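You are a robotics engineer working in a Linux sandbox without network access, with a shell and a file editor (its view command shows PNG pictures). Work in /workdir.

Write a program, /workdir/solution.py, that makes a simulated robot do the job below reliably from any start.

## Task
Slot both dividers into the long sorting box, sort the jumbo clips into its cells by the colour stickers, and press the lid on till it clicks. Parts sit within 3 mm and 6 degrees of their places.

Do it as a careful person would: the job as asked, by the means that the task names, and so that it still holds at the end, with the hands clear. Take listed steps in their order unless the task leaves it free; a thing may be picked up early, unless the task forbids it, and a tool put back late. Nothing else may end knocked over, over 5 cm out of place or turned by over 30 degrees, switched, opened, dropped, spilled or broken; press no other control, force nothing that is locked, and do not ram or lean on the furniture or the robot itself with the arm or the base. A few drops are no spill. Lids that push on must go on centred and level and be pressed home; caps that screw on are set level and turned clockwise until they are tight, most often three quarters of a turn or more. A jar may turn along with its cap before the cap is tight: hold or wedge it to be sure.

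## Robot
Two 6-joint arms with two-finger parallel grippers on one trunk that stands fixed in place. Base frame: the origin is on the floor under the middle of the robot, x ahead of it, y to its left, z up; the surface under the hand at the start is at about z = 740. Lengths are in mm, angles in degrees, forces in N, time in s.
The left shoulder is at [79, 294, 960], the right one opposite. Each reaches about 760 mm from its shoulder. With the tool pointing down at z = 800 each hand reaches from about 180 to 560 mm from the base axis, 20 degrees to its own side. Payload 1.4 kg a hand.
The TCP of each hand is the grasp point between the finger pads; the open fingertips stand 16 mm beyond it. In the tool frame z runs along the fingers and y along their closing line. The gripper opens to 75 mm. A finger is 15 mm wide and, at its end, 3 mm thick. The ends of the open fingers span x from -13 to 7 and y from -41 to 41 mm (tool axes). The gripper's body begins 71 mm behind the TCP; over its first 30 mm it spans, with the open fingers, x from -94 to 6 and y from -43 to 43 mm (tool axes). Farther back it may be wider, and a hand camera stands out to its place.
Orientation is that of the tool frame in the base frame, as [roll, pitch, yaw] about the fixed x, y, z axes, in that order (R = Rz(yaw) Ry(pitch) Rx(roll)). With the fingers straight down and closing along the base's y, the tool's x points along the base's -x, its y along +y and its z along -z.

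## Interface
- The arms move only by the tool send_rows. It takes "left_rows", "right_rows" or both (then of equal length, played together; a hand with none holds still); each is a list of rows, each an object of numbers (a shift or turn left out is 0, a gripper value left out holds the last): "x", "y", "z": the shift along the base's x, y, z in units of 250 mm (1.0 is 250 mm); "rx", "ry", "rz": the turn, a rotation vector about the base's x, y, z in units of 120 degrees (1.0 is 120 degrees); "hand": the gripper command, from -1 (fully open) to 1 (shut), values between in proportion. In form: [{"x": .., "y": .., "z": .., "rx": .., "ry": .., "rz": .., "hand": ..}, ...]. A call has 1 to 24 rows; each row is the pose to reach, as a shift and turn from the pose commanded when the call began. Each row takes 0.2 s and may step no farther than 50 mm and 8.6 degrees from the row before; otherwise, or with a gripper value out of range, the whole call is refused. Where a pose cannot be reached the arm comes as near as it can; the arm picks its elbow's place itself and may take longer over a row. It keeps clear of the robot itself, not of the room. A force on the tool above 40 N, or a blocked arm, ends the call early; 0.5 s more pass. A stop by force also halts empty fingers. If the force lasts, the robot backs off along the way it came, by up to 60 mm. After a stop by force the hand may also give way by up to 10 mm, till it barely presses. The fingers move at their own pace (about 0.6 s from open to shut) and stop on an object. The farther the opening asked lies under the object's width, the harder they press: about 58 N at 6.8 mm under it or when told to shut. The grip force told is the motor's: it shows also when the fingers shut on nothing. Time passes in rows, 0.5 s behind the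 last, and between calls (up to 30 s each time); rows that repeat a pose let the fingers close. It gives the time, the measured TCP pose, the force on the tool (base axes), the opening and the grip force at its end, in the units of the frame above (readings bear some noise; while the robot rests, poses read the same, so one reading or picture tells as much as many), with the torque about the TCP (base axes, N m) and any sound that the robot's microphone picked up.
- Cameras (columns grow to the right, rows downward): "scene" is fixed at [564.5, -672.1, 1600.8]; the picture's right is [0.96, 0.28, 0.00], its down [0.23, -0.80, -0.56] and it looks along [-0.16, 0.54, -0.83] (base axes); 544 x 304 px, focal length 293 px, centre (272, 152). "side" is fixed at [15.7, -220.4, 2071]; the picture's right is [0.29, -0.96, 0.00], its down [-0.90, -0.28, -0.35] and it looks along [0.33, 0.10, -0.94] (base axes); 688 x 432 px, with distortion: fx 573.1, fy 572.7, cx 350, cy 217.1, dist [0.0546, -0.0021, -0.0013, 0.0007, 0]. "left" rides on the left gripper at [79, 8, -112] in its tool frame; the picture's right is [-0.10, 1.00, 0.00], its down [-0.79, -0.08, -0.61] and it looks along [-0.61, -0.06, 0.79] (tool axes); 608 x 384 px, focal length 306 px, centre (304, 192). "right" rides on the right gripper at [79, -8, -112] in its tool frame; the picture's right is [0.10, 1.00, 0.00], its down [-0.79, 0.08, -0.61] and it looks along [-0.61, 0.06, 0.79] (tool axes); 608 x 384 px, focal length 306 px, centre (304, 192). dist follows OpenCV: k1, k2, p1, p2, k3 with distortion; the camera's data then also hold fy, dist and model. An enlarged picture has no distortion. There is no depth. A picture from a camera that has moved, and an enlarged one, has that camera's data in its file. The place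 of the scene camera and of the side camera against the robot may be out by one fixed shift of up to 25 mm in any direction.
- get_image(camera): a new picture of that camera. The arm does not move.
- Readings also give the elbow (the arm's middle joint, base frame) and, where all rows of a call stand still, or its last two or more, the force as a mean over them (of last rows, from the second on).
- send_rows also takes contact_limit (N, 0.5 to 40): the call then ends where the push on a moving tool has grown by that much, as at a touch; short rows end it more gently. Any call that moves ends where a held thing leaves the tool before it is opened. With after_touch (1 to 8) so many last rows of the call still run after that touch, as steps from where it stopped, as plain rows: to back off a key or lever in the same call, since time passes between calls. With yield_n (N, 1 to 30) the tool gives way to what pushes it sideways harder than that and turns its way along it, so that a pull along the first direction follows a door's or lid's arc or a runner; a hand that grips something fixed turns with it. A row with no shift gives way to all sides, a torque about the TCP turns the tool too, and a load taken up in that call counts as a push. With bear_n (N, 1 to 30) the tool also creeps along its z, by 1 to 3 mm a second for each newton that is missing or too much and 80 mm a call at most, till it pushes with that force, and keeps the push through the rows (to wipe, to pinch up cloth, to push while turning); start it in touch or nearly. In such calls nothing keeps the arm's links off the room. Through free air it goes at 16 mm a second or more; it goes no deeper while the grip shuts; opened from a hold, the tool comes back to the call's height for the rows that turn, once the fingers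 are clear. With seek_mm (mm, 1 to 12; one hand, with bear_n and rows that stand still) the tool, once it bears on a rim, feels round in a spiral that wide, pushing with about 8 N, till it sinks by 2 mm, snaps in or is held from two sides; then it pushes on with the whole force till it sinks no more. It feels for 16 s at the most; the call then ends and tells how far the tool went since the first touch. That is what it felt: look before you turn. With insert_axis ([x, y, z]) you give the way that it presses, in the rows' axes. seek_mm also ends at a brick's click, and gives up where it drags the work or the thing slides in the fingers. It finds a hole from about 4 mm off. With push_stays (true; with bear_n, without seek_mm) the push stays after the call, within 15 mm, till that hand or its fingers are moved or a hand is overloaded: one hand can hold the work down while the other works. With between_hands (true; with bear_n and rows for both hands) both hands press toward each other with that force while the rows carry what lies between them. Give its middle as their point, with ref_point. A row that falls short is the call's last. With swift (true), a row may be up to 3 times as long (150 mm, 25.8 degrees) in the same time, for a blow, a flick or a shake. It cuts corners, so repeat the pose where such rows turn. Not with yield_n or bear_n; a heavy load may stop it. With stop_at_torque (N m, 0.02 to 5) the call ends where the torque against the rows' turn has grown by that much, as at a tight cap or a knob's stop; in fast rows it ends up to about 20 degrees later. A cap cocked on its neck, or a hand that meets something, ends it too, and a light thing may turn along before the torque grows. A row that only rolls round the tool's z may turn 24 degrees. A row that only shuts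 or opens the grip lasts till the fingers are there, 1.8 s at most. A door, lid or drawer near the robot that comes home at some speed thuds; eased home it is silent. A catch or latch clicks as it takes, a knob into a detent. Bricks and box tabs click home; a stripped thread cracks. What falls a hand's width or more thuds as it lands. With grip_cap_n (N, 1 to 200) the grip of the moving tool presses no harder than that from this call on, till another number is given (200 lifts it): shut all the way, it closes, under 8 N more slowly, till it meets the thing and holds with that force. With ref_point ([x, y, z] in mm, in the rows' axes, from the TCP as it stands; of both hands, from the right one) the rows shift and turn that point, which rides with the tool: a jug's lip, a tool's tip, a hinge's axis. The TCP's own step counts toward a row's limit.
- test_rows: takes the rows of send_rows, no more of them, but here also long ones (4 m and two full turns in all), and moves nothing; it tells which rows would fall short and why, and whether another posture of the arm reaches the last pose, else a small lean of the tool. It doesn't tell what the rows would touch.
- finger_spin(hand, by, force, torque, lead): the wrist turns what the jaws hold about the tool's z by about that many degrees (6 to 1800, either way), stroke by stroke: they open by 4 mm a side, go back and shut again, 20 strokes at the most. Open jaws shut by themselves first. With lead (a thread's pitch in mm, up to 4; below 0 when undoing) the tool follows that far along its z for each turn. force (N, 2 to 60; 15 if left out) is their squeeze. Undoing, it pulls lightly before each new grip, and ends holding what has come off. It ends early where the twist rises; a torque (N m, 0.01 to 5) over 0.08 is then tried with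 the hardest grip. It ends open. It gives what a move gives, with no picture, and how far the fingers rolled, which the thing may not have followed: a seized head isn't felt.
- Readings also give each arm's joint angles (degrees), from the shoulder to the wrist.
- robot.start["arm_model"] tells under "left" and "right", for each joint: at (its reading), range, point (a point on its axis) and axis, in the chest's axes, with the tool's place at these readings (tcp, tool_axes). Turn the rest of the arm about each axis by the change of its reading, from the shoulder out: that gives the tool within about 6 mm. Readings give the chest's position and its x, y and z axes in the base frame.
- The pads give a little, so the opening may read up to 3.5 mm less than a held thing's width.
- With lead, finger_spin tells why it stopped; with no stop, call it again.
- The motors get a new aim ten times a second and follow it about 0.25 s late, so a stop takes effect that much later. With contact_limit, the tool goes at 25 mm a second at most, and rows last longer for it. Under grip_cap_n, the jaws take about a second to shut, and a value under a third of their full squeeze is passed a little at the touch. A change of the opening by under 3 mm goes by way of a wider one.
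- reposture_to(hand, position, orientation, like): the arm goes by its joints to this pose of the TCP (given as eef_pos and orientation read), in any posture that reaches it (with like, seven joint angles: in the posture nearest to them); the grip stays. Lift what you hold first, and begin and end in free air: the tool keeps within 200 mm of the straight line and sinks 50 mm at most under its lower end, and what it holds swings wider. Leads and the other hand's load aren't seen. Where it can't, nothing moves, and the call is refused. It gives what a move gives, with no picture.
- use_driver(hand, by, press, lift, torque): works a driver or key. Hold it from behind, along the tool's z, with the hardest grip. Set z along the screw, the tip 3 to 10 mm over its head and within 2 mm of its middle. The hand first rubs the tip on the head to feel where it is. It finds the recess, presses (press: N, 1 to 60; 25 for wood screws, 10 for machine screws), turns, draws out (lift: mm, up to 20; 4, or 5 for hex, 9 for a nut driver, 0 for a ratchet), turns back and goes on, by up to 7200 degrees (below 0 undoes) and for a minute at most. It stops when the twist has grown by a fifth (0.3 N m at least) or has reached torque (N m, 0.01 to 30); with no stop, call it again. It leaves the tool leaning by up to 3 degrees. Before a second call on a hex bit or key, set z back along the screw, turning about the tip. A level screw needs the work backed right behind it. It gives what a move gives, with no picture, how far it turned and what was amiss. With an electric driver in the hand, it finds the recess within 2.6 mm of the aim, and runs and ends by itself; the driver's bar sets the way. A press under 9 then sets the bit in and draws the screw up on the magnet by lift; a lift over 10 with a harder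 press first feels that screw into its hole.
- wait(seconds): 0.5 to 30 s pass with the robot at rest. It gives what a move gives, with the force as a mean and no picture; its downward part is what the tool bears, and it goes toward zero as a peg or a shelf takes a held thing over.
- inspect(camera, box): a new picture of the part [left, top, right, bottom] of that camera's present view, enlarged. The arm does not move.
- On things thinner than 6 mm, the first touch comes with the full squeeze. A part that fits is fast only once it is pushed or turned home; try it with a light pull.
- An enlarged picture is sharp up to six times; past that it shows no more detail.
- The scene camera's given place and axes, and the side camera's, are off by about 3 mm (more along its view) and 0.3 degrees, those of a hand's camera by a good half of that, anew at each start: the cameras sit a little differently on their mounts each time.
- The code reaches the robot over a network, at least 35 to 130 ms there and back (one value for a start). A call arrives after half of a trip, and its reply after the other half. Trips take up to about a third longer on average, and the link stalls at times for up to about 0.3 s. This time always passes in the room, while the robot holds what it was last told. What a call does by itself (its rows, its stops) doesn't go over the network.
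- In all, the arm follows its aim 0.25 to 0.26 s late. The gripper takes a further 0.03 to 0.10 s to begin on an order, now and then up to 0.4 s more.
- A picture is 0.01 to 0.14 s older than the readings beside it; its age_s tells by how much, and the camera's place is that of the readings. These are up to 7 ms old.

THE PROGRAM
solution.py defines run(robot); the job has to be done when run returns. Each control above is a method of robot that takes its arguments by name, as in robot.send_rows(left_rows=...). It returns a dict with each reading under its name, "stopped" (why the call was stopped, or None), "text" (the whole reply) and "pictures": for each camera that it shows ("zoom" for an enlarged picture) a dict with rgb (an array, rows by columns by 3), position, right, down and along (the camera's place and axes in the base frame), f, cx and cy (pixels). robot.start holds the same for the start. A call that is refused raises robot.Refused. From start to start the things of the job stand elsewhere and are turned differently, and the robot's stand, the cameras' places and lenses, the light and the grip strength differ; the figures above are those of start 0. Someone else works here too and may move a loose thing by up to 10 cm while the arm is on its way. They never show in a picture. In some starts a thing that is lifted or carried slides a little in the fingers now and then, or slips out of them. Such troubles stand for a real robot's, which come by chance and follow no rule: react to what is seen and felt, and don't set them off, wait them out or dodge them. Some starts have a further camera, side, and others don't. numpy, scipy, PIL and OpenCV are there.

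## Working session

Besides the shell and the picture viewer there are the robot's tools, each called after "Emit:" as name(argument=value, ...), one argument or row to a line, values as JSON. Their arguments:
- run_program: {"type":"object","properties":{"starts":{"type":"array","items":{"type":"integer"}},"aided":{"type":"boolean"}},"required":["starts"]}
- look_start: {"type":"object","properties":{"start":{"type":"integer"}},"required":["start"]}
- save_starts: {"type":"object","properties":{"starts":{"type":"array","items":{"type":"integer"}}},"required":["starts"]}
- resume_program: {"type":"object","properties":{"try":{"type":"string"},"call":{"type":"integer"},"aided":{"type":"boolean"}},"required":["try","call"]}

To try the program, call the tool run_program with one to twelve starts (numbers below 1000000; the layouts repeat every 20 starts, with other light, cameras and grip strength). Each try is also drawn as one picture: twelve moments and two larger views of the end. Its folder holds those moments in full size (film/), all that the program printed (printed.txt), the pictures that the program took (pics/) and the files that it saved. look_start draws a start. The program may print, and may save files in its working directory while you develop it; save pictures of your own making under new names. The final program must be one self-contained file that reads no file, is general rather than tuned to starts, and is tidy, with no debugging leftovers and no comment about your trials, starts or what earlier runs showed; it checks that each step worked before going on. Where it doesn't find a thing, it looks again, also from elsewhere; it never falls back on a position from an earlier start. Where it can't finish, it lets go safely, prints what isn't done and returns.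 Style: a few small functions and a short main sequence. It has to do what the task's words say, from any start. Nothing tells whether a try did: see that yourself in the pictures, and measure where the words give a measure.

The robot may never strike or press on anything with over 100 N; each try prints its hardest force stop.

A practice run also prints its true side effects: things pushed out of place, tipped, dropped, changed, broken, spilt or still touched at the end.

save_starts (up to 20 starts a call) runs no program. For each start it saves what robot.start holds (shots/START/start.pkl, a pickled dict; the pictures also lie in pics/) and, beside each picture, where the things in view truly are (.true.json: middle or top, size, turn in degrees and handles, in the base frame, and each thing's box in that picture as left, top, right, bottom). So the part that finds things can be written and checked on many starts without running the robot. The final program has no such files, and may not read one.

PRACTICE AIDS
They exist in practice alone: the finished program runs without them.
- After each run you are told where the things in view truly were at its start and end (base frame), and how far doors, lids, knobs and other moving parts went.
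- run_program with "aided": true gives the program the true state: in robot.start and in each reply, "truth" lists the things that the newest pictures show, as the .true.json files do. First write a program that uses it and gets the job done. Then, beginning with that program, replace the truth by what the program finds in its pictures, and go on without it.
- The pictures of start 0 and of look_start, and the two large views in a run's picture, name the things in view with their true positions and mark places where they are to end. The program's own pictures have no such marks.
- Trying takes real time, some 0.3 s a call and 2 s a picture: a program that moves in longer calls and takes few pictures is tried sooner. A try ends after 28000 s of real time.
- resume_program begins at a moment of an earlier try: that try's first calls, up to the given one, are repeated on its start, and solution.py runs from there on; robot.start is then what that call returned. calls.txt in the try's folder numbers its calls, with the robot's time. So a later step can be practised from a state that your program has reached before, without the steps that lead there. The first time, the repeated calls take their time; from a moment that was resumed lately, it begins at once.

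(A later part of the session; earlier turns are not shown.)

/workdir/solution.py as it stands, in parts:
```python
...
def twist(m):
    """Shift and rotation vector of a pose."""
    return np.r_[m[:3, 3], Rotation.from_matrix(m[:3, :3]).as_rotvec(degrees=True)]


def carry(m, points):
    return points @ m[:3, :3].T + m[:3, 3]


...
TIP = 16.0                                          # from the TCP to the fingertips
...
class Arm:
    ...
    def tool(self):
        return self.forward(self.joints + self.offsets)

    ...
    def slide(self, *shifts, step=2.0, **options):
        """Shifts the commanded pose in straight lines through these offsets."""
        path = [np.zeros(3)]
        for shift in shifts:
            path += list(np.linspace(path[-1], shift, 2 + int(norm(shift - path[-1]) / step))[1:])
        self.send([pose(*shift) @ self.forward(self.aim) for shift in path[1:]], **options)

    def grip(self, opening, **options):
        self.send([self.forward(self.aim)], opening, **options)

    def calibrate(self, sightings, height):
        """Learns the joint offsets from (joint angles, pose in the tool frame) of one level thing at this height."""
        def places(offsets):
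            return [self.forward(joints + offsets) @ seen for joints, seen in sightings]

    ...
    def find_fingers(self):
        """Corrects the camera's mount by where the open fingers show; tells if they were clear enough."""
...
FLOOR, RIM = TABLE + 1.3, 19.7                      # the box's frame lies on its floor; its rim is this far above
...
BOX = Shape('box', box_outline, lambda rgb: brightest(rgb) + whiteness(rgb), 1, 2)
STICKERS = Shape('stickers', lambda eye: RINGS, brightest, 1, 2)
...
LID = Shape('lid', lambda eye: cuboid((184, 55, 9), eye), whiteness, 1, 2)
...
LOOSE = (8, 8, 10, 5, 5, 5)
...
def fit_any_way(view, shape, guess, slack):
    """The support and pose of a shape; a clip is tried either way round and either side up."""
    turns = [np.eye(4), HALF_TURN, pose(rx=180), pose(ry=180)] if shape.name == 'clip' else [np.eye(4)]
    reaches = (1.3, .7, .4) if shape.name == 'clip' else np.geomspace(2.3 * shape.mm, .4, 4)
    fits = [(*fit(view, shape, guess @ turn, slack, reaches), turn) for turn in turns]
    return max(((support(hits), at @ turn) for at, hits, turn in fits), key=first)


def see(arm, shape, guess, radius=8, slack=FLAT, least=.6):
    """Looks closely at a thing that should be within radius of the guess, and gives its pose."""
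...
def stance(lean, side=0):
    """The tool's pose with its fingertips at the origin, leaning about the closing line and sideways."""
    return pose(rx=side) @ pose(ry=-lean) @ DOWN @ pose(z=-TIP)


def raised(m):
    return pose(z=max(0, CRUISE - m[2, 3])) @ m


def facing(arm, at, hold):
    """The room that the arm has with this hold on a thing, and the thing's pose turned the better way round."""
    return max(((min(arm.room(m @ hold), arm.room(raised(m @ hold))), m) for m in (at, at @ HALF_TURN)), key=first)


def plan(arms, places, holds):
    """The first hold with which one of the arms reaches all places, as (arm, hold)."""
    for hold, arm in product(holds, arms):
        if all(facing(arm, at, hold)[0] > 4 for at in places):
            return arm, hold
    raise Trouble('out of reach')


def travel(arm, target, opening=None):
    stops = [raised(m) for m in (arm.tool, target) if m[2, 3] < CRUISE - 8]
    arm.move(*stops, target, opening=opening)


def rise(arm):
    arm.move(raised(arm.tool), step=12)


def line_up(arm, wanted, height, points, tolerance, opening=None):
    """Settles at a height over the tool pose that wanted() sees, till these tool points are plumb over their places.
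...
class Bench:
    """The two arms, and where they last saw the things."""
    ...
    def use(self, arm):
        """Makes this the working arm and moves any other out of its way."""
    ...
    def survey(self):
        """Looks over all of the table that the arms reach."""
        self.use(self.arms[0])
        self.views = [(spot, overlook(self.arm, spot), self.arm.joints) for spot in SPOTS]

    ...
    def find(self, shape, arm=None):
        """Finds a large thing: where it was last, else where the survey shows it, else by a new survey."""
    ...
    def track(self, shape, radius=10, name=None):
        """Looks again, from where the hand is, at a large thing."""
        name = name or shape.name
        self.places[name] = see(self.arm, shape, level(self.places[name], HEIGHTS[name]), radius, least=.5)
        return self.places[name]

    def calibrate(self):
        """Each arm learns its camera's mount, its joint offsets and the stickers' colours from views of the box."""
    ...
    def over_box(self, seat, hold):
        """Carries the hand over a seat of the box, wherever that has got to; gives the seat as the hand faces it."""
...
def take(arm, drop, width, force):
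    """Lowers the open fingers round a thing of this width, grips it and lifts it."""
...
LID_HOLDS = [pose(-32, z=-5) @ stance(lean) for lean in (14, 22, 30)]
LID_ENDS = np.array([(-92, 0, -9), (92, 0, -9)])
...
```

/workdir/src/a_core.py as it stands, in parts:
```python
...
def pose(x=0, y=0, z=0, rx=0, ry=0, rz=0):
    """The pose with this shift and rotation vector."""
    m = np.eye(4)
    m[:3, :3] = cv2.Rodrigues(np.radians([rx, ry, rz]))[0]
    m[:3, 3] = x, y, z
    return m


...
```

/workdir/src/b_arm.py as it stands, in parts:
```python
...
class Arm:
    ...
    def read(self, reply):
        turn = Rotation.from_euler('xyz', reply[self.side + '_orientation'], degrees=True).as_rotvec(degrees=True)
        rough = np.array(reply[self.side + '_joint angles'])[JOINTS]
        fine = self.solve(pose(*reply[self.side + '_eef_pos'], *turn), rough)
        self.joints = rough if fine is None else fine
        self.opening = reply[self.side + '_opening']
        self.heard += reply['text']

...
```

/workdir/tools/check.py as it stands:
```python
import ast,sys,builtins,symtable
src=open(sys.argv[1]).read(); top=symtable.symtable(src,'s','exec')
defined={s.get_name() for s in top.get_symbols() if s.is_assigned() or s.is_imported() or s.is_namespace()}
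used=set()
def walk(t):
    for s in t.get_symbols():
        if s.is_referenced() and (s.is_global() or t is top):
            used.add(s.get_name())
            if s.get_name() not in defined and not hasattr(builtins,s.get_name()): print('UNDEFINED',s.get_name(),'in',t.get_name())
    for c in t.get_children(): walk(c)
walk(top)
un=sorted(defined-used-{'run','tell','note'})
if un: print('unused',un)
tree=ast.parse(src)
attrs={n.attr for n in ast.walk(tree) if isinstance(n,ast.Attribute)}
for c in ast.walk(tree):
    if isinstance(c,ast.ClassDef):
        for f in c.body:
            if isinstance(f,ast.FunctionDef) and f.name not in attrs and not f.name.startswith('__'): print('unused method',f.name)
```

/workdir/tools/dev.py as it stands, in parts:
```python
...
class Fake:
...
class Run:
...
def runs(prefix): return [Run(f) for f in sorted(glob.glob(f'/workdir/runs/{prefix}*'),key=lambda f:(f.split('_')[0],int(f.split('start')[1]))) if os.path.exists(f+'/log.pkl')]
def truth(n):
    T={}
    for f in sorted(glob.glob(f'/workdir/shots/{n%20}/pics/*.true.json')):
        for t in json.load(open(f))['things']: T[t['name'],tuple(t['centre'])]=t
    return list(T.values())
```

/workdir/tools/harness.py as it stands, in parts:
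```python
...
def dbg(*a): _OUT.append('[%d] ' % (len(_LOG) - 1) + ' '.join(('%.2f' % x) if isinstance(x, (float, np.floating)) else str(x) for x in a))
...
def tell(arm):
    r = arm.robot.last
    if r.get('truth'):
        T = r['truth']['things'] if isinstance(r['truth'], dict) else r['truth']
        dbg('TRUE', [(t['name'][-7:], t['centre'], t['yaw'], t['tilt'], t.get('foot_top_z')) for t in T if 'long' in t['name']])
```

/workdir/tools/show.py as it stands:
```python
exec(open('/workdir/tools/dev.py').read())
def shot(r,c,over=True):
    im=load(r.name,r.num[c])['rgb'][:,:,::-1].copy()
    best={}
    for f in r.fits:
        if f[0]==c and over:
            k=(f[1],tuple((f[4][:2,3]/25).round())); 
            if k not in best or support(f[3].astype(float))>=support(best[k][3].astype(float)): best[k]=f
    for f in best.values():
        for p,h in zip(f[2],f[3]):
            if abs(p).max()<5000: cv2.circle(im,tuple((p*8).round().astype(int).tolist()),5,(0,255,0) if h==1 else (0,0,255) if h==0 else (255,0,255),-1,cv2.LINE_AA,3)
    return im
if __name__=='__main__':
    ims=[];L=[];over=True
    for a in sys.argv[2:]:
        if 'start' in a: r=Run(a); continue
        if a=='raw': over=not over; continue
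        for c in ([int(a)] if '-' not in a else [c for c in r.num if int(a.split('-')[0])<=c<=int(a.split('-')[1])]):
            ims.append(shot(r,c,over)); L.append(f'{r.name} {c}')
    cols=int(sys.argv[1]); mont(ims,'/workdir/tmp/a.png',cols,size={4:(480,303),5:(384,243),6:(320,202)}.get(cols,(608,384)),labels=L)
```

View /workdir/tmp/a.png

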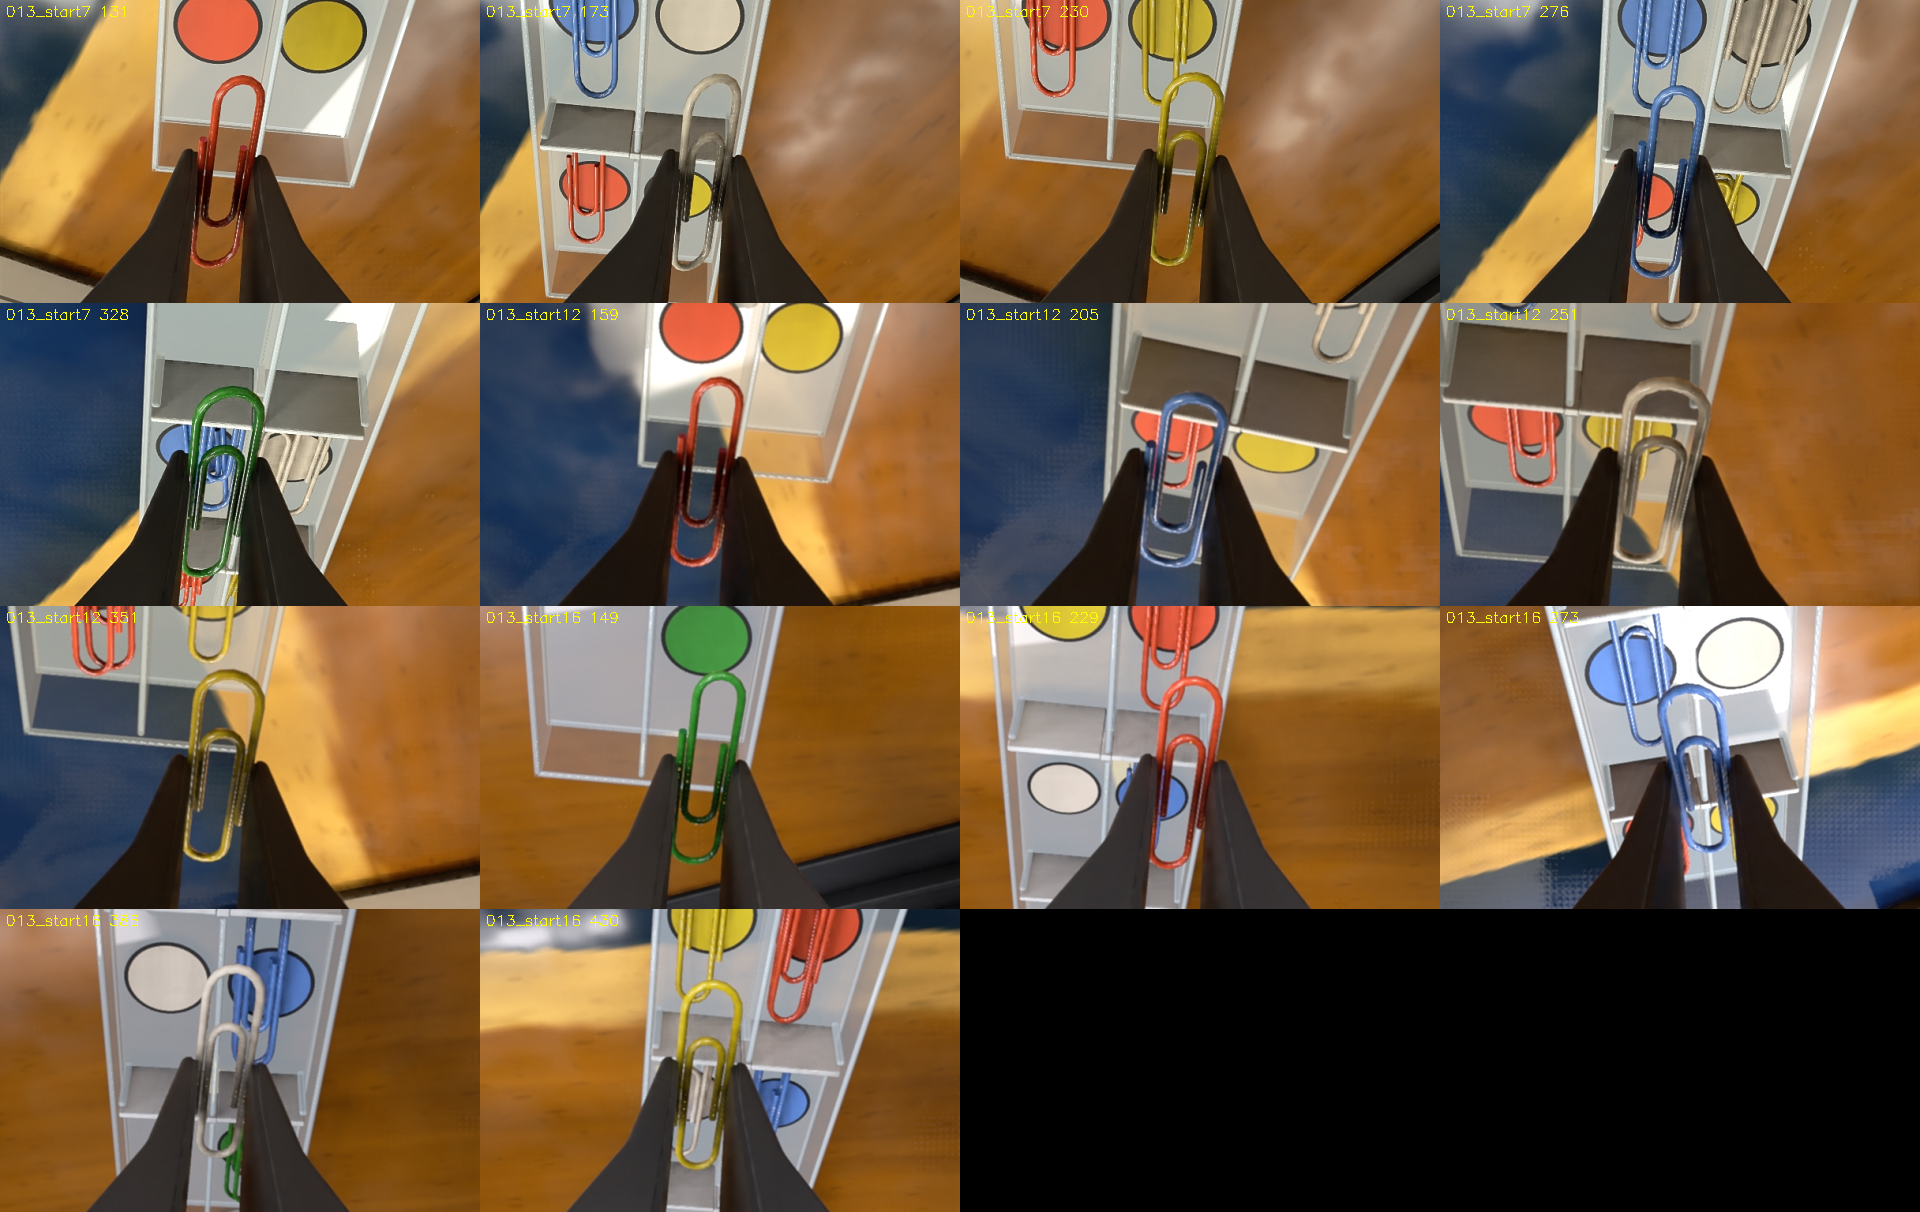

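```bash
cd /workdir && python tools/show.py 3 013_start7 186 189 013_start12 288 raw 013_start16 193 347 120 && python - <<'E'
exec(open('/workdir/tools/dev.py').read())
r=Run('013_start12'); print(list(r.num)[:16])
T=truth(12); mat=[t for t in T if 'mat' in t['name']][0]; print(mat)
M=pose(*mat['centre'],rz=mat['yaw'])
for t in T:
    if 'clip' in t['name']: print((inv(M)@pose(*t['centre']))[:3,3],(t['yaw']-mat['yaw']+90)%180-90,end=';')
E
```

```text
Traceback (most recent call last):
  File "/workdir/tools/show.py", line 19, in <module>
    ims.append(shot(r,c,over)); L.append(f'{r.name} {c}')
               ~~~~^^^^^^^^^^
  File "/workdir/tools/show.py", line 3, in shot
    im=load(r.name,r.num[c])['rgb'][:,:,::-1].copy()
                   ~~~~~^^^
KeyError: 120
```

View /workdir/tmp/a.png

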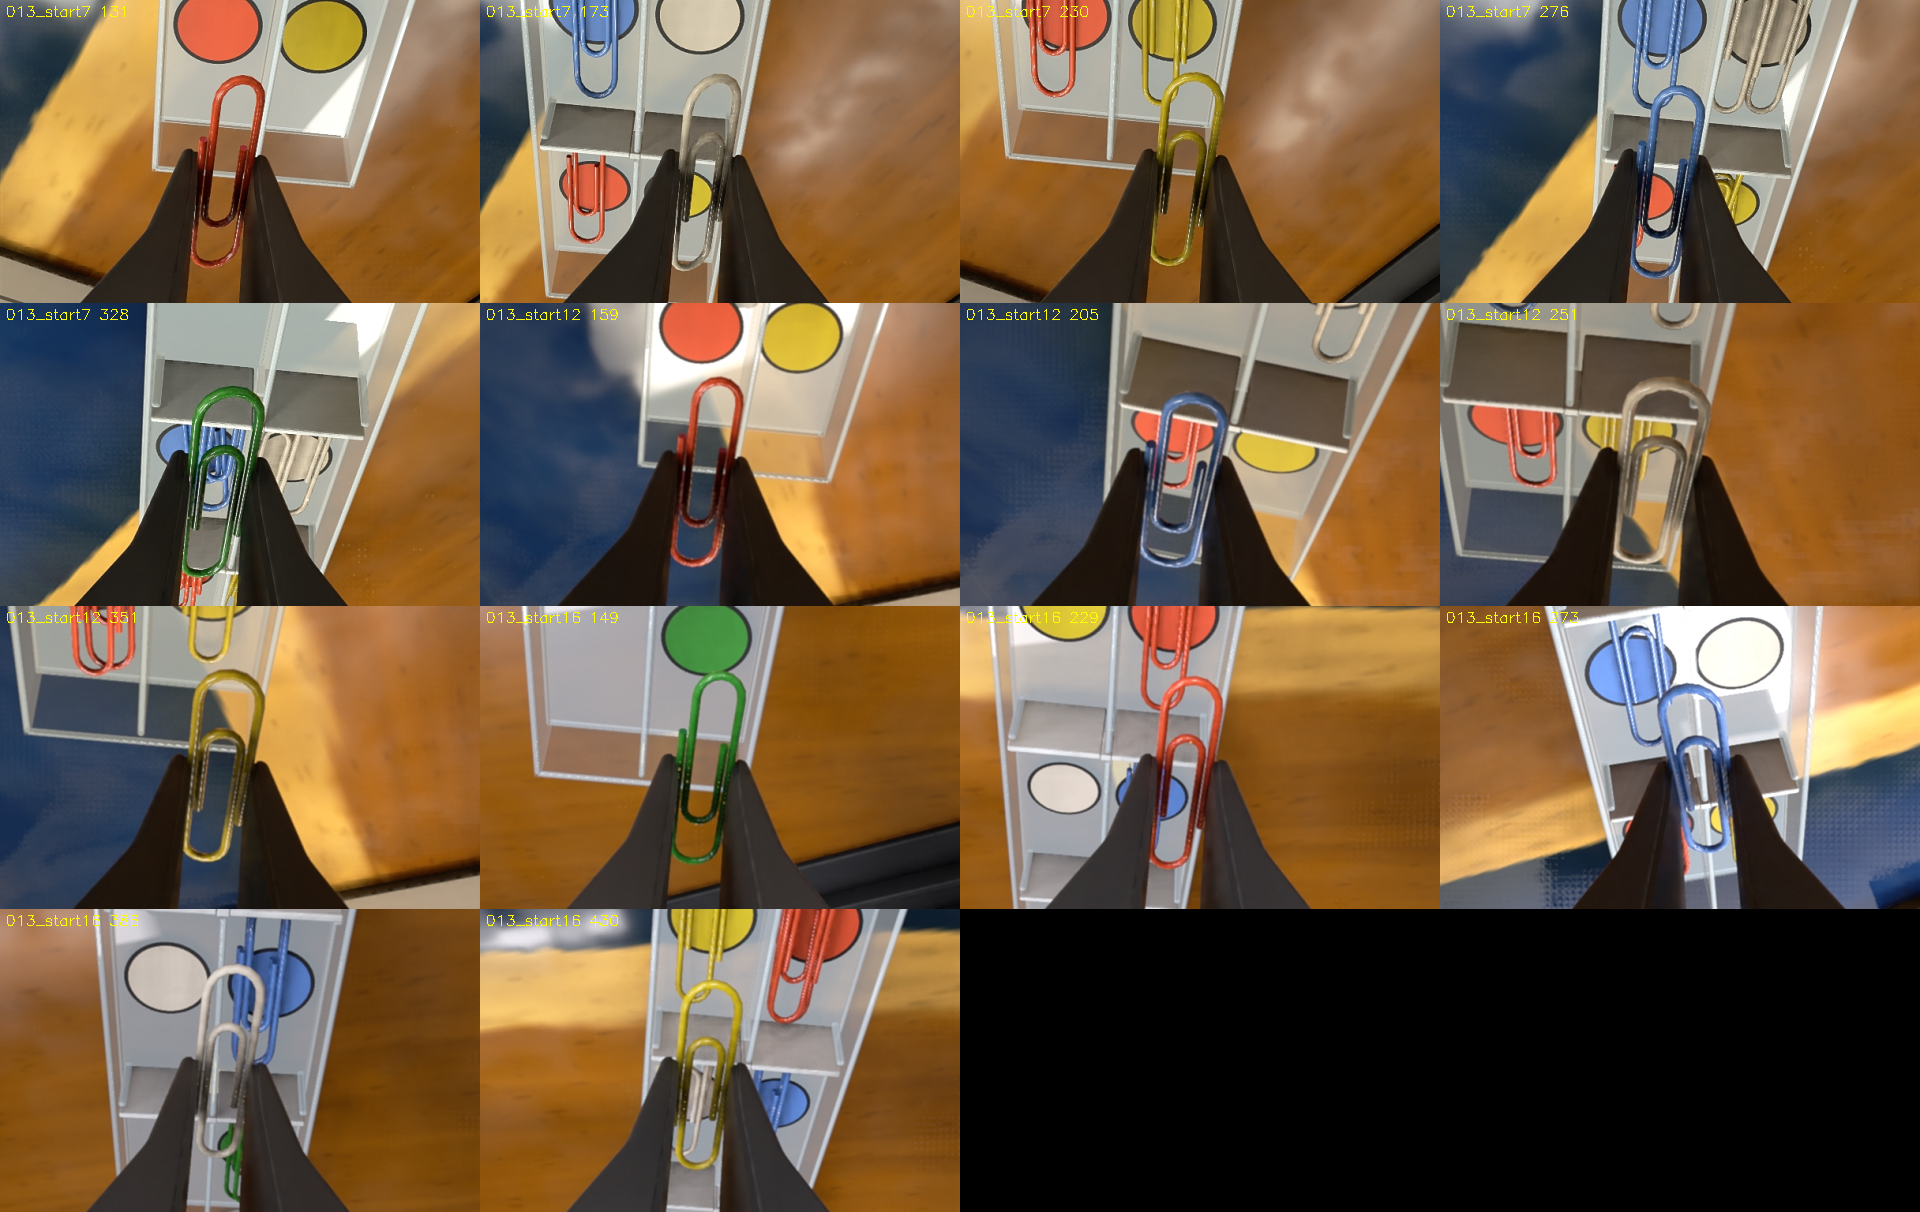

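```bash
cd /workdir && sed -i "s/\[int(a)\] if '-' not in a/[max(c for c in r.num if c<=int(a))] if '-' not in a/" tools/show.py && rm -f tmp/a.png && python tools/show.py 3 013_start7 186 189 013_start12 288 raw 013_start16 193 347 121 && python - <<'E'
exec(open('/workdir/tools/dev.py').read())
r=Run('013_start12'); print(list(r.num)[:16])
T=truth(12); mat=[t for t in T if 'mat' in t['name']][0]; print(mat)
M=pose(*mat['centre'],rz=mat['yaw'])
for t in T:
    if 'clip' in t['name']: print((inv(M)@pose(*t['centre']))[:3,3],(t['yaw']-mat['yaw']+90)%180-90,end=';')
E
```

```text
[1, 2, 6, 8, 10, 12, 14, 16, 18, 20, 22, 24, 26, 28, 29, 30]
{'name': 'ribbed sorting mat', 'centre': [400.0, 124.0, 745.0], 'size': [180.0, 230.0, 10.0], 'yaw': -102.0, 'tilt': 0, 'foot_top_z': [740.0, 750.0], 'box': [323, 198, 385, 224]}
[-44.22 -90.16   6.  ] -4.0;[ 40.29 -88.56   6.  ] -13.0;[-42.82 -43.86   6.  ] 5.0;[ 40.72 -42.46   6.  ] 17.0;[-40.58  -1.47   6.  ] 12.0;[42.18 -1.26  6.  ] -13.0;[-39.95  43.65   6.  ] 2.0;[41.01 47.57  6.  ] -9.0;[-40.92  91.49   6.  ] -8.0;[43.24 89.96  6.  ] -8.0;
```

View /workdir/tmp/a.png

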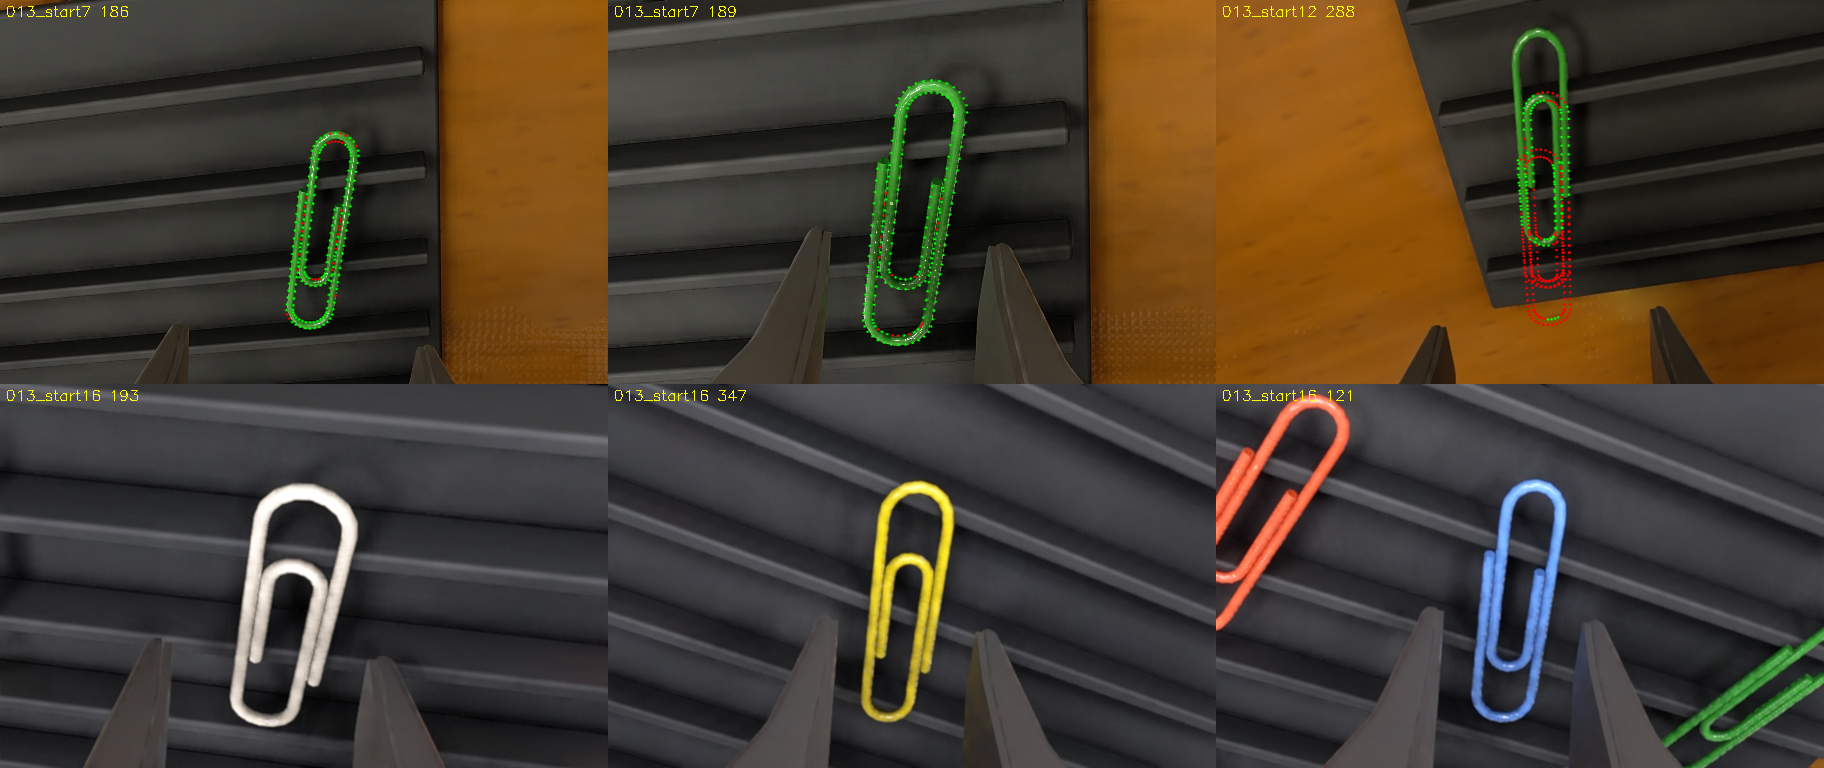

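```bash
cd /workdir && python - <<'E'
exec(open('/workdir/tools/dev.py').read())
for r in runs('013'):
    for c in list(r.num)[-4:]:
        print(r.name,c,[ (t['name'][-3:],t.get('box')) for t in r.log[c][2]['truth'] if 'long' in t['name']], r.log[c][1])
print(glob.glob('runs/013_start7/pics/43*'))
for n in range(20): print(n,int(Fake(n).start['left_eef_pos'][0]//5)%2,round(Fake(n).start['left_eef_pos'][0]%5,1),end='; ')
E
cat > tmp/exp14.py <<'E'


def measure(bench, label):
    arm = bench.arm
    bench.over_box(pose(z=RIM + 9), LID_HOLDS[0]); arm.grip(75)
    box = see(arm, STICKERS, bench.box, 6, LOOSE, 0)
    share, lid = max((fit_any_way(arm.view, LID, box @ pose(z=RIM + z), (1, 1, 3, 2, 2, .5)) for z in (1, 3, 9)), key=first)
    dbg(label, share, twist(inv(box) @ lid)); tell(arm)


def press(bench, x):
    arm = bench.arm
    seat = bench.over_box(pose(x, z=RIM + 3), stance(10))
    arm.slide((0, 0, -line_up(arm, lambda: bench.track(BOX) @ seat @ stance(10), 8, [(0, 0, TIP)], 3, 30)), step=3)
    for k in range(10):
        arm.slide((0, 0, -5), step=3); dbg(arm.tool[:3, 3], arm.robot.last[arm.side + '_wrist_force'], [t['foot_top_z'] + t['centre'][2:] for t in arm.robot.last['truth'] if 'long' in t['name']])
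    arm.slide((0, 0, 55), step=10); rise(arm)


def run(robot):
    bench = Bench(robot)
    hard = int(robot.start['left_eef_pos'][0] // 5) % 2
    for arm in bench.arms:
        arm.find_fingers()
    bench.survey()
    bench.calibrate()
    for _ in range(3):
        with suppress(Trouble):
            lid = bench.find(LID)
            arm, hold = plan(bench.arms, [lid, bench.box @ pose(z=RIM)], LID_HOLDS)
            bench.use(arm)
            bench.places['lid'] = lid = facing(arm, lid, hold)[1]
            travel(arm, raised(lid @ hold), 75)
            take(arm, line_up(arm, lambda: bench.track(LID) @ hold, 12, [(0, 0, TIP)], 1.3), 55, 20)
            break
    held = inv(arm.tool) @ see(arm, LID, arm.tool @ inv(hold), 6, (5, 2, 3, 1, 3, 2))
    seat = bench.over_box(pose(z=RIM + 9), hold)
    see(arm, LID, arm.tool @ held, 4, (5, 2, 3, 1, 3, 2), 0)
    wanted = lambda: bench.track(STICKERS, 5, 'box') @ seat @ inv(held)
    drop = line_up(arm, wanted, 3, carry(held, LID_ENDS), .6)
    arm.slide((0, 0, -drop - (15 if hard else 5)), step=1.5); dbg('down', hard, twist(inv(wanted() @ held) @ arm.tool @ held)); tell(arm)
    arm.grip(66); tell(arm); rise(arm); measure(bench, 'SET')
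    press(bench, 0); measure(bench, 'PRESSED')
    press(bench, 70); measure(bench, 'END')
    seat = bench.over_box(pose(z=RIM + 3), hold)
    take(arm, line_up(arm, lambda: bench.track(BOX) @ seat @ pose(z=-3) @ stance(10), 12, [(0, 0, TIP)], 1.3, 70), 55, 20); tell(arm)
    arm.slide((0, 0, -35), step=4); arm.grip(70); rise(arm); measure(bench, 'LAST')
E
cat src/*.py tmp/exp14.py tools/harness.py > solution.py; python tools/check.py solution.py
```

```text
013_start7 415 [('box', None), ('lid', None)] {'camera': 'right', 'box': [130, 39, 461, 248]}
013_start7 418 [('box', None), ('lid', None)] {'camera': 'right', 'box': [138, 0, 465, 207]}
013_start7 420 [('box', None), ('lid', None)] {'camera': 'right', 'box': [123, 0, 539, 263]}
013_start7 430 [('box', None), ('lid', None)] {'camera': 'right', 'box': [140, 0, 465, 205]}
013_start12 1728 [('box', None), ('lid', None)] {'camera': 'right', 'box': [126, 32, 457, 241]}
013_start12 1731 [('box', None), ('lid', None)] {'camera': 'right', 'box': [135, 0, 460, 206]}
013_start12 1733 [('box', None), ('lid', None)] {'camera': 'right', 'box': [113, 0, 524, 260]}
013_start12 1744 [('box', None), ('lid', None)] {'camera': 'right', 'box': [131, 0, 456, 205]}
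013_start16 471 [('box', None), ('lid', None)] {'camera': 'right', 'box': [151, 50, 467, 249]}
013_start16 474 [('box', None), ('lid', None)] {'camera': 'right', 'box': [156, 10, 477, 212]}
013_start16 476 [('box', None), ('lid', None)] {'camera': 'right', 'box': [107, 0, 525, 264]}
013_start16 488 [('box', None), ('lid', None)] {'camera': 'right', 'box': [154, 5, 477, 210]}
['runs/013_start7/pics/433_zoom.png', 'runs/013_start7/pics/439_zoom.json', 'runs/013_start7/pics/439_zoom.png', 'runs/013_start7/pics/433_zoom.json', 'runs/013_start7/pics/431_zoom.json', 'runs/013_start7/pics/435_zoom.png', 'runs/013_start7/pics/431_zoom.png', 'runs/013_start7/pics/435_zoom.json']
0 1 1.5; 1 1 0.7; 2 1 4.6; 3 0 2.5; 4 0 1.4; 5 1 2.1; 6 0 1.4; 7 0 2.3; 8 0 1.2; 9 0 2.6; 10 1 4.5; 11 0 1.2; 12 1 1.5; 13 0 2.2; 14 0 3.1; 15 0 2.6; 16 1 0.4; 17 0 2.5; 18 0 0.7; 19 0 3.1; unused ['ANY_CLIP', '_sys']
```

Emit:
run_program(
  starts=[7,9,12,16],
  aided=true,
)

```text
start 7: the program ran to its end; ended at 111 s after 101 calls; force stops 1, the hardest at 41 N; side effects: jumbo lid is still touched; picture: runs/014_start7/film.png
truly, at the start (base frame, mm): long sorting box middle [367.0, -241.0, 750.0], turned 25.0 degrees; box divider middle [284.0, -387.0, 755.0], turned -66.0 degrees; box divider middle [304.0, -433.0, 755.0], turned -66.0 degrees; jumbo clip middle [298.0, 34.0, 751.0], turned -95.0 degrees; jumbo clip middle [299.0, -51.0, 751.0], turned 76.0 degrees; jumbo clip middle [344.0, 31.0, 751.0], turned -86.0 degrees; jumbo clip middle [344.0, -53.0, 751.0], turned 106.0 degrees; jumbo clip middle [387.0, 28.0, 751.0], turned -79.0 degrees; jumbo clip middle [386.0, -54.0, 751.0], turned 76.0 degrees; jumbo clip middle [432.0, 27.0, 751.0], turned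 91.0 degrees; jumbo clip middle [434.0, -54.0, 751.0], turned -100.0 degrees; jumbo clip middle [480.0, 27.0, 751.0], turned -99.0 degrees; jumbo clip middle [477.0, -57.0, 751.0], turned -99.0 degrees; long box lid middle [380.0, -427.0, 744.0], turned 90.0 degrees; ribbed sorting mat middle [388.0, -12.0, 745.0], turned -91.0 degrees; slotted block middle [294.0, -410.0, 747.0], turned -66.0 degrees
truly, at the end (base frame, mm): long sorting box middle [363.0, -241.0, 750.0], turned 25.0 degrees; box divider middle [284.0, -387.0, 755.0], turned -66.0 degrees; box divider middle [304.0, -433.0, 755.0], turned -66.0 degrees; jumbo clip middle [298.0, 34.0, 751.0], turned -95.0 degrees; jumbo clip middle [299.0, -51.0, 751.0], turned 76.0 degrees; jumbo clip middle [344.0, 31.0, 751.0], turned -86.0 degrees; jumbo clip middle [344.0, -53.0, 751.0], turned 106.0 degrees; jumbo clip middle [387.0, 28.0, 751.0], turned -79.0 degrees; jumbo clip middle [386.0, -54.0, 751.0], turned 76.0 degrees; jumbo clip middle [432.0, 27.0, 751.0], turned 91.0 degrees; jumbo clip middle [434.0, -54.0, 751.0], turned -100.0 degrees; jumbo clip middle [480.0, 27.0, 751.0], turned -99.0 degrees; jumbo clip middle [477.0, -57.0, 751.0], turned -99.0 degrees; long box lid middle [367.0, -239.0, 762.0], turned -155.0 degrees; slotted block middle [294.0, -410.0, 747.0], turned -66.0 degrees; ribbed sorting mat middle [388.0, -12.0, 745.0], turned -91.0 degrees
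CRASH h>.Trouble: the right arm was stopped: stopped in row 2 (right hand): the force on the tool passed its limit at 41 N (the readings are from after the stop); the commanded pose is now the measured one

start 9: the program ran to its end; ended at 159 s after 150 calls; force stops 0; side effects: none; picture: runs/014_start9/film.png
truly, at the start (base frame, mm): long sorting box middle [403.0, -57.0, 750.0], turned 85.0 degrees; box divider middle [299.0, -201.0, 755.0], turned -85.0 degrees; box divider middle [304.0, -251.0, 755.0], turned -85.0 degrees; jumbo clip middle [260.0, 250.0, 751.0], turned -98.0 degrees; jumbo clip middle [255.0, 165.0, 751.0], turned 72.0 degrees; jumbo clip middle [306.0, 245.0, 751.0], turned -90.0 degrees; jumbo clip middle [300.0, 160.0, 751.0], turned 103.0 degrees; jumbo clip middle [348.0, 239.0, 751.0], turned -83.0 degrees; jumbo clip middle [342.0, 156.0, 751.0], turned 73.0 degrees; jumbo clip middle [393.0, 235.0, 751.0], turned 87.0 degrees; jumbo clip middle [390.0, 154.0, 751.0], turned -103.0 degrees; jumbo clip middle [441.0, 232.0, 751.0], turned -103.0 degrees; jumbo clip middle [433.0, 148.0, 751.0], turned -103.0 degrees; long box lid middle [405.0, -313.0, 744.0], turned -74.0 degrees; ribbed sorting mat middle [347.0, 198.0, 745.0], turned -95.0 degrees; slotted block middle [301.0, -225.0, 747.0], turned -85.0 degrees
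truly, at the end (base frame, mm): long sorting box middle [405.0, -51.0, 750.0], turned 84.0 degrees; box divider middle [299.0, -201.0, 755.0], turned -85.0 degrees; box divider middle [304.0, -251.0, 755.0], turned -85.0 degrees; jumbo clip middle [260.0, 250.0, 751.0], turned -98.0 degrees; jumbo clip middle [255.0, 165.0, 751.0], turned 72.0 degrees; jumbo clip middle [306.0, 245.0, 751.0], turned -90.0 degrees; jumbo clip middle [300.0, 160.0, 751.0], turned 103.0 degrees; jumbo clip middle [348.0, 239.0, 751.0], turned -83.0 degrees; jumbo clip middle [342.0, 156.0, 751.0], turned 73.0 degrees; jumbo clip middle [393.0, 235.0, 751.0], turned 87.0 degrees; jumbo clip middle [390.0, 154.0, 751.0], turned -103.0 degrees; jumbo clip middle [441.0, 232.0, 751.0], turned -103.0 degrees; jumbo clip middle [433.0, 148.0, 751.0], turned -103.0 degrees; long box lid middle [405.0, -51.0, 758.0], turned 84.0 degrees; slotted block middle [301.0, -225.0, 747.0], turned -85.0 degrees; sorting chart middle [611.0, -58.0, 873.0], turned -91.0 degrees

start 12: the program ran to its end; ended at 150 s after 143 calls; force stops 0; side effects: none; picture: runs/014_start12/film.png
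truly, at the start (base frame, mm): long sorting box middle [414.0, -110.0, 750.0], turned -27.0 degrees; box divider middle [317.0, -224.0, 755.0], turned -60.0 degrees; box divider middle [342.0, -268.0, 755.0], turned -60.0 degrees; jumbo clip middle [321.0, 186.0, 751.0], turned -106.0 degrees; jumbo clip middle [305.0, 103.0, 751.0], turned 65.0 degrees; jumbo clip middle [366.0, 175.0, 751.0], turned -97.0 degrees; jumbo clip middle [350.0, 93.0, 751.0], turned 95.0 degrees; jumbo clip middle [407.0, 164.0, 751.0], turned -90.0 degrees; jumbo clip middle [390.0, 83.0, 751.0], turned 65.0 degrees; jumbo clip middle [451.0, 154.0, 751.0], turned 80.0 degrees; jumbo clip middle [438.0, 74.0, 751.0], turned -111.0 degrees; jumbo clip middle [498.0, 145.0, 751.0], turned -110.0 degrees; jumbo clip middle [479.0, 63.0, 751.0], turned -110.0 degrees; long box lid middle [406.0, -394.0, 744.0], turned 10.0 degrees; ribbed sorting mat middle [400.0, 124.0, 745.0], turned -102.0 degrees; slotted block middle [330.0, -246.0, 747.0], turned -60.0 degrees
truly, at the end (base frame, mm): long sorting box middle [421.0, -106.0, 750.0], turned -28.0 degrees; box divider middle [317.0, -224.0, 755.0], turned -60.0 degrees; box divider middle [342.0, -268.0, 755.0], turned -60.0 degrees; jumbo clip middle [321.0, 186.0, 751.0], turned -106.0 degrees; jumbo clip middle [305.0, 103.0, 751.0], turned 65.0 degrees; jumbo clip middle [366.0, 175.0, 751.0], turned -97.0 degrees; jumbo clip middle [350.0, 93.0, 751.0], turned 95.0 degrees; jumbo clip middle [407.0, 164.0, 751.0], turned -90.0 degrees; jumbo clip middle [390.0, 83.0, 751.0], turned 65.0 degrees; jumbo clip middle [451.0, 154.0, 751.0], turned 80.0 degrees; jumbo clip middle [438.0, 74.0, 751.0], turned -111.0 degrees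; jumbo clip middle [498.0, 145.0, 751.0], turned -110.0 degrees; jumbo clip middle [479.0, 63.0, 751.0], turned -110.0 degrees; long box lid middle [421.0, -106.0, 759.0], turned -28.0 degrees; slotted block middle [330.0, -246.0, 747.0], turned -60.0 degrees; ribbed sorting mat middle [400.0, 124.0, 745.0], turned -102.0 degrees

start 16: the program ran to its end; ended at 149 s after 141 calls; force stops 0; side effects: none; picture: runs/014_start16/film.png
truly, at the start (base frame, mm): long sorting box middle [468.0, -142.0, 750.0], turned -104.0 degrees; box divider middle [491.0, -308.0, 755.0], turned -83.0 degrees; box divider middle [497.0, -358.0, 755.0], turned -83.0 degrees; jumbo clip middle [359.0, 120.0, 751.0], turned -79.0 degrees; jumbo clip middle [383.0, 39.0, 751.0], turned 92.0 degrees; jumbo clip middle [404.0, 131.0, 751.0], turned -70.0 degrees; jumbo clip middle [427.0, 49.0, 751.0], turned 122.0 degrees; jumbo clip middle [446.0, 139.0, 751.0], turned -63.0 degrees; jumbo clip middle [468.0, 60.0, 751.0], turned 92.0 degrees; jumbo clip middle [490.0, 151.0, 751.0], turned 107.0 degrees; jumbo clip middle [514.0, 74.0, 751.0], turned -84.0 degrees; jumbo clip middle [535.0, 164.0, 751.0], turned -83.0 degrees; jumbo clip middle [556.0, 82.0, 751.0], turned -83.0 degrees; long box lid middle [468.0, -456.0, 744.0], turned -2.0 degrees; ribbed sorting mat middle [458.0, 101.0, 745.0], turned -75.0 degrees; slotted block middle [494.0, -333.0, 747.0], turned -83.0 degrees
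truly, at the end (base frame, mm): long sorting box middle [473.0, -138.0, 750.0], turned -103.0 degrees; box divider middle [491.0, -308.0, 755.0], turned -83.0 degrees; box divider middle [497.0, -358.0, 755.0], turned -83.0 degrees; jumbo clip middle [359.0, 120.0, 751.0], turned -79.0 degrees; jumbo clip middle [383.0, 39.0, 751.0], turned 92.0 degrees; jumbo clip middle [404.0, 131.0, 751.0], turned -70.0 degrees; jumbo clip middle [427.0, 49.0, 751.0], turned 122.0 degrees; jumbo clip middle [446.0, 139.0, 751.0], turned -63.0 degrees; jumbo clip middle [468.0, 60.0, 751.0], turned 92.0 degrees; jumbo clip middle [490.0, 151.0, 751.0], turned 107.0 degrees; jumbo clip middle [514.0, 74.0, 751.0], turned -84.0 degrees; jumbo clip middle [535.0, 164.0, 751.0], turned -83.0 degrees; jumbo clip middle [556.0, 82.0, 751.0], turned -83.0 degrees; long box lid middle [473.0, -138.0, 758.0], turned 77.0 degrees; slotted block middle [494.0, -333.0, 747.0], turned -83.0 degrees; sorting chart middle [710.0, -183.0, 873.0], turned -89.0 degrees
```

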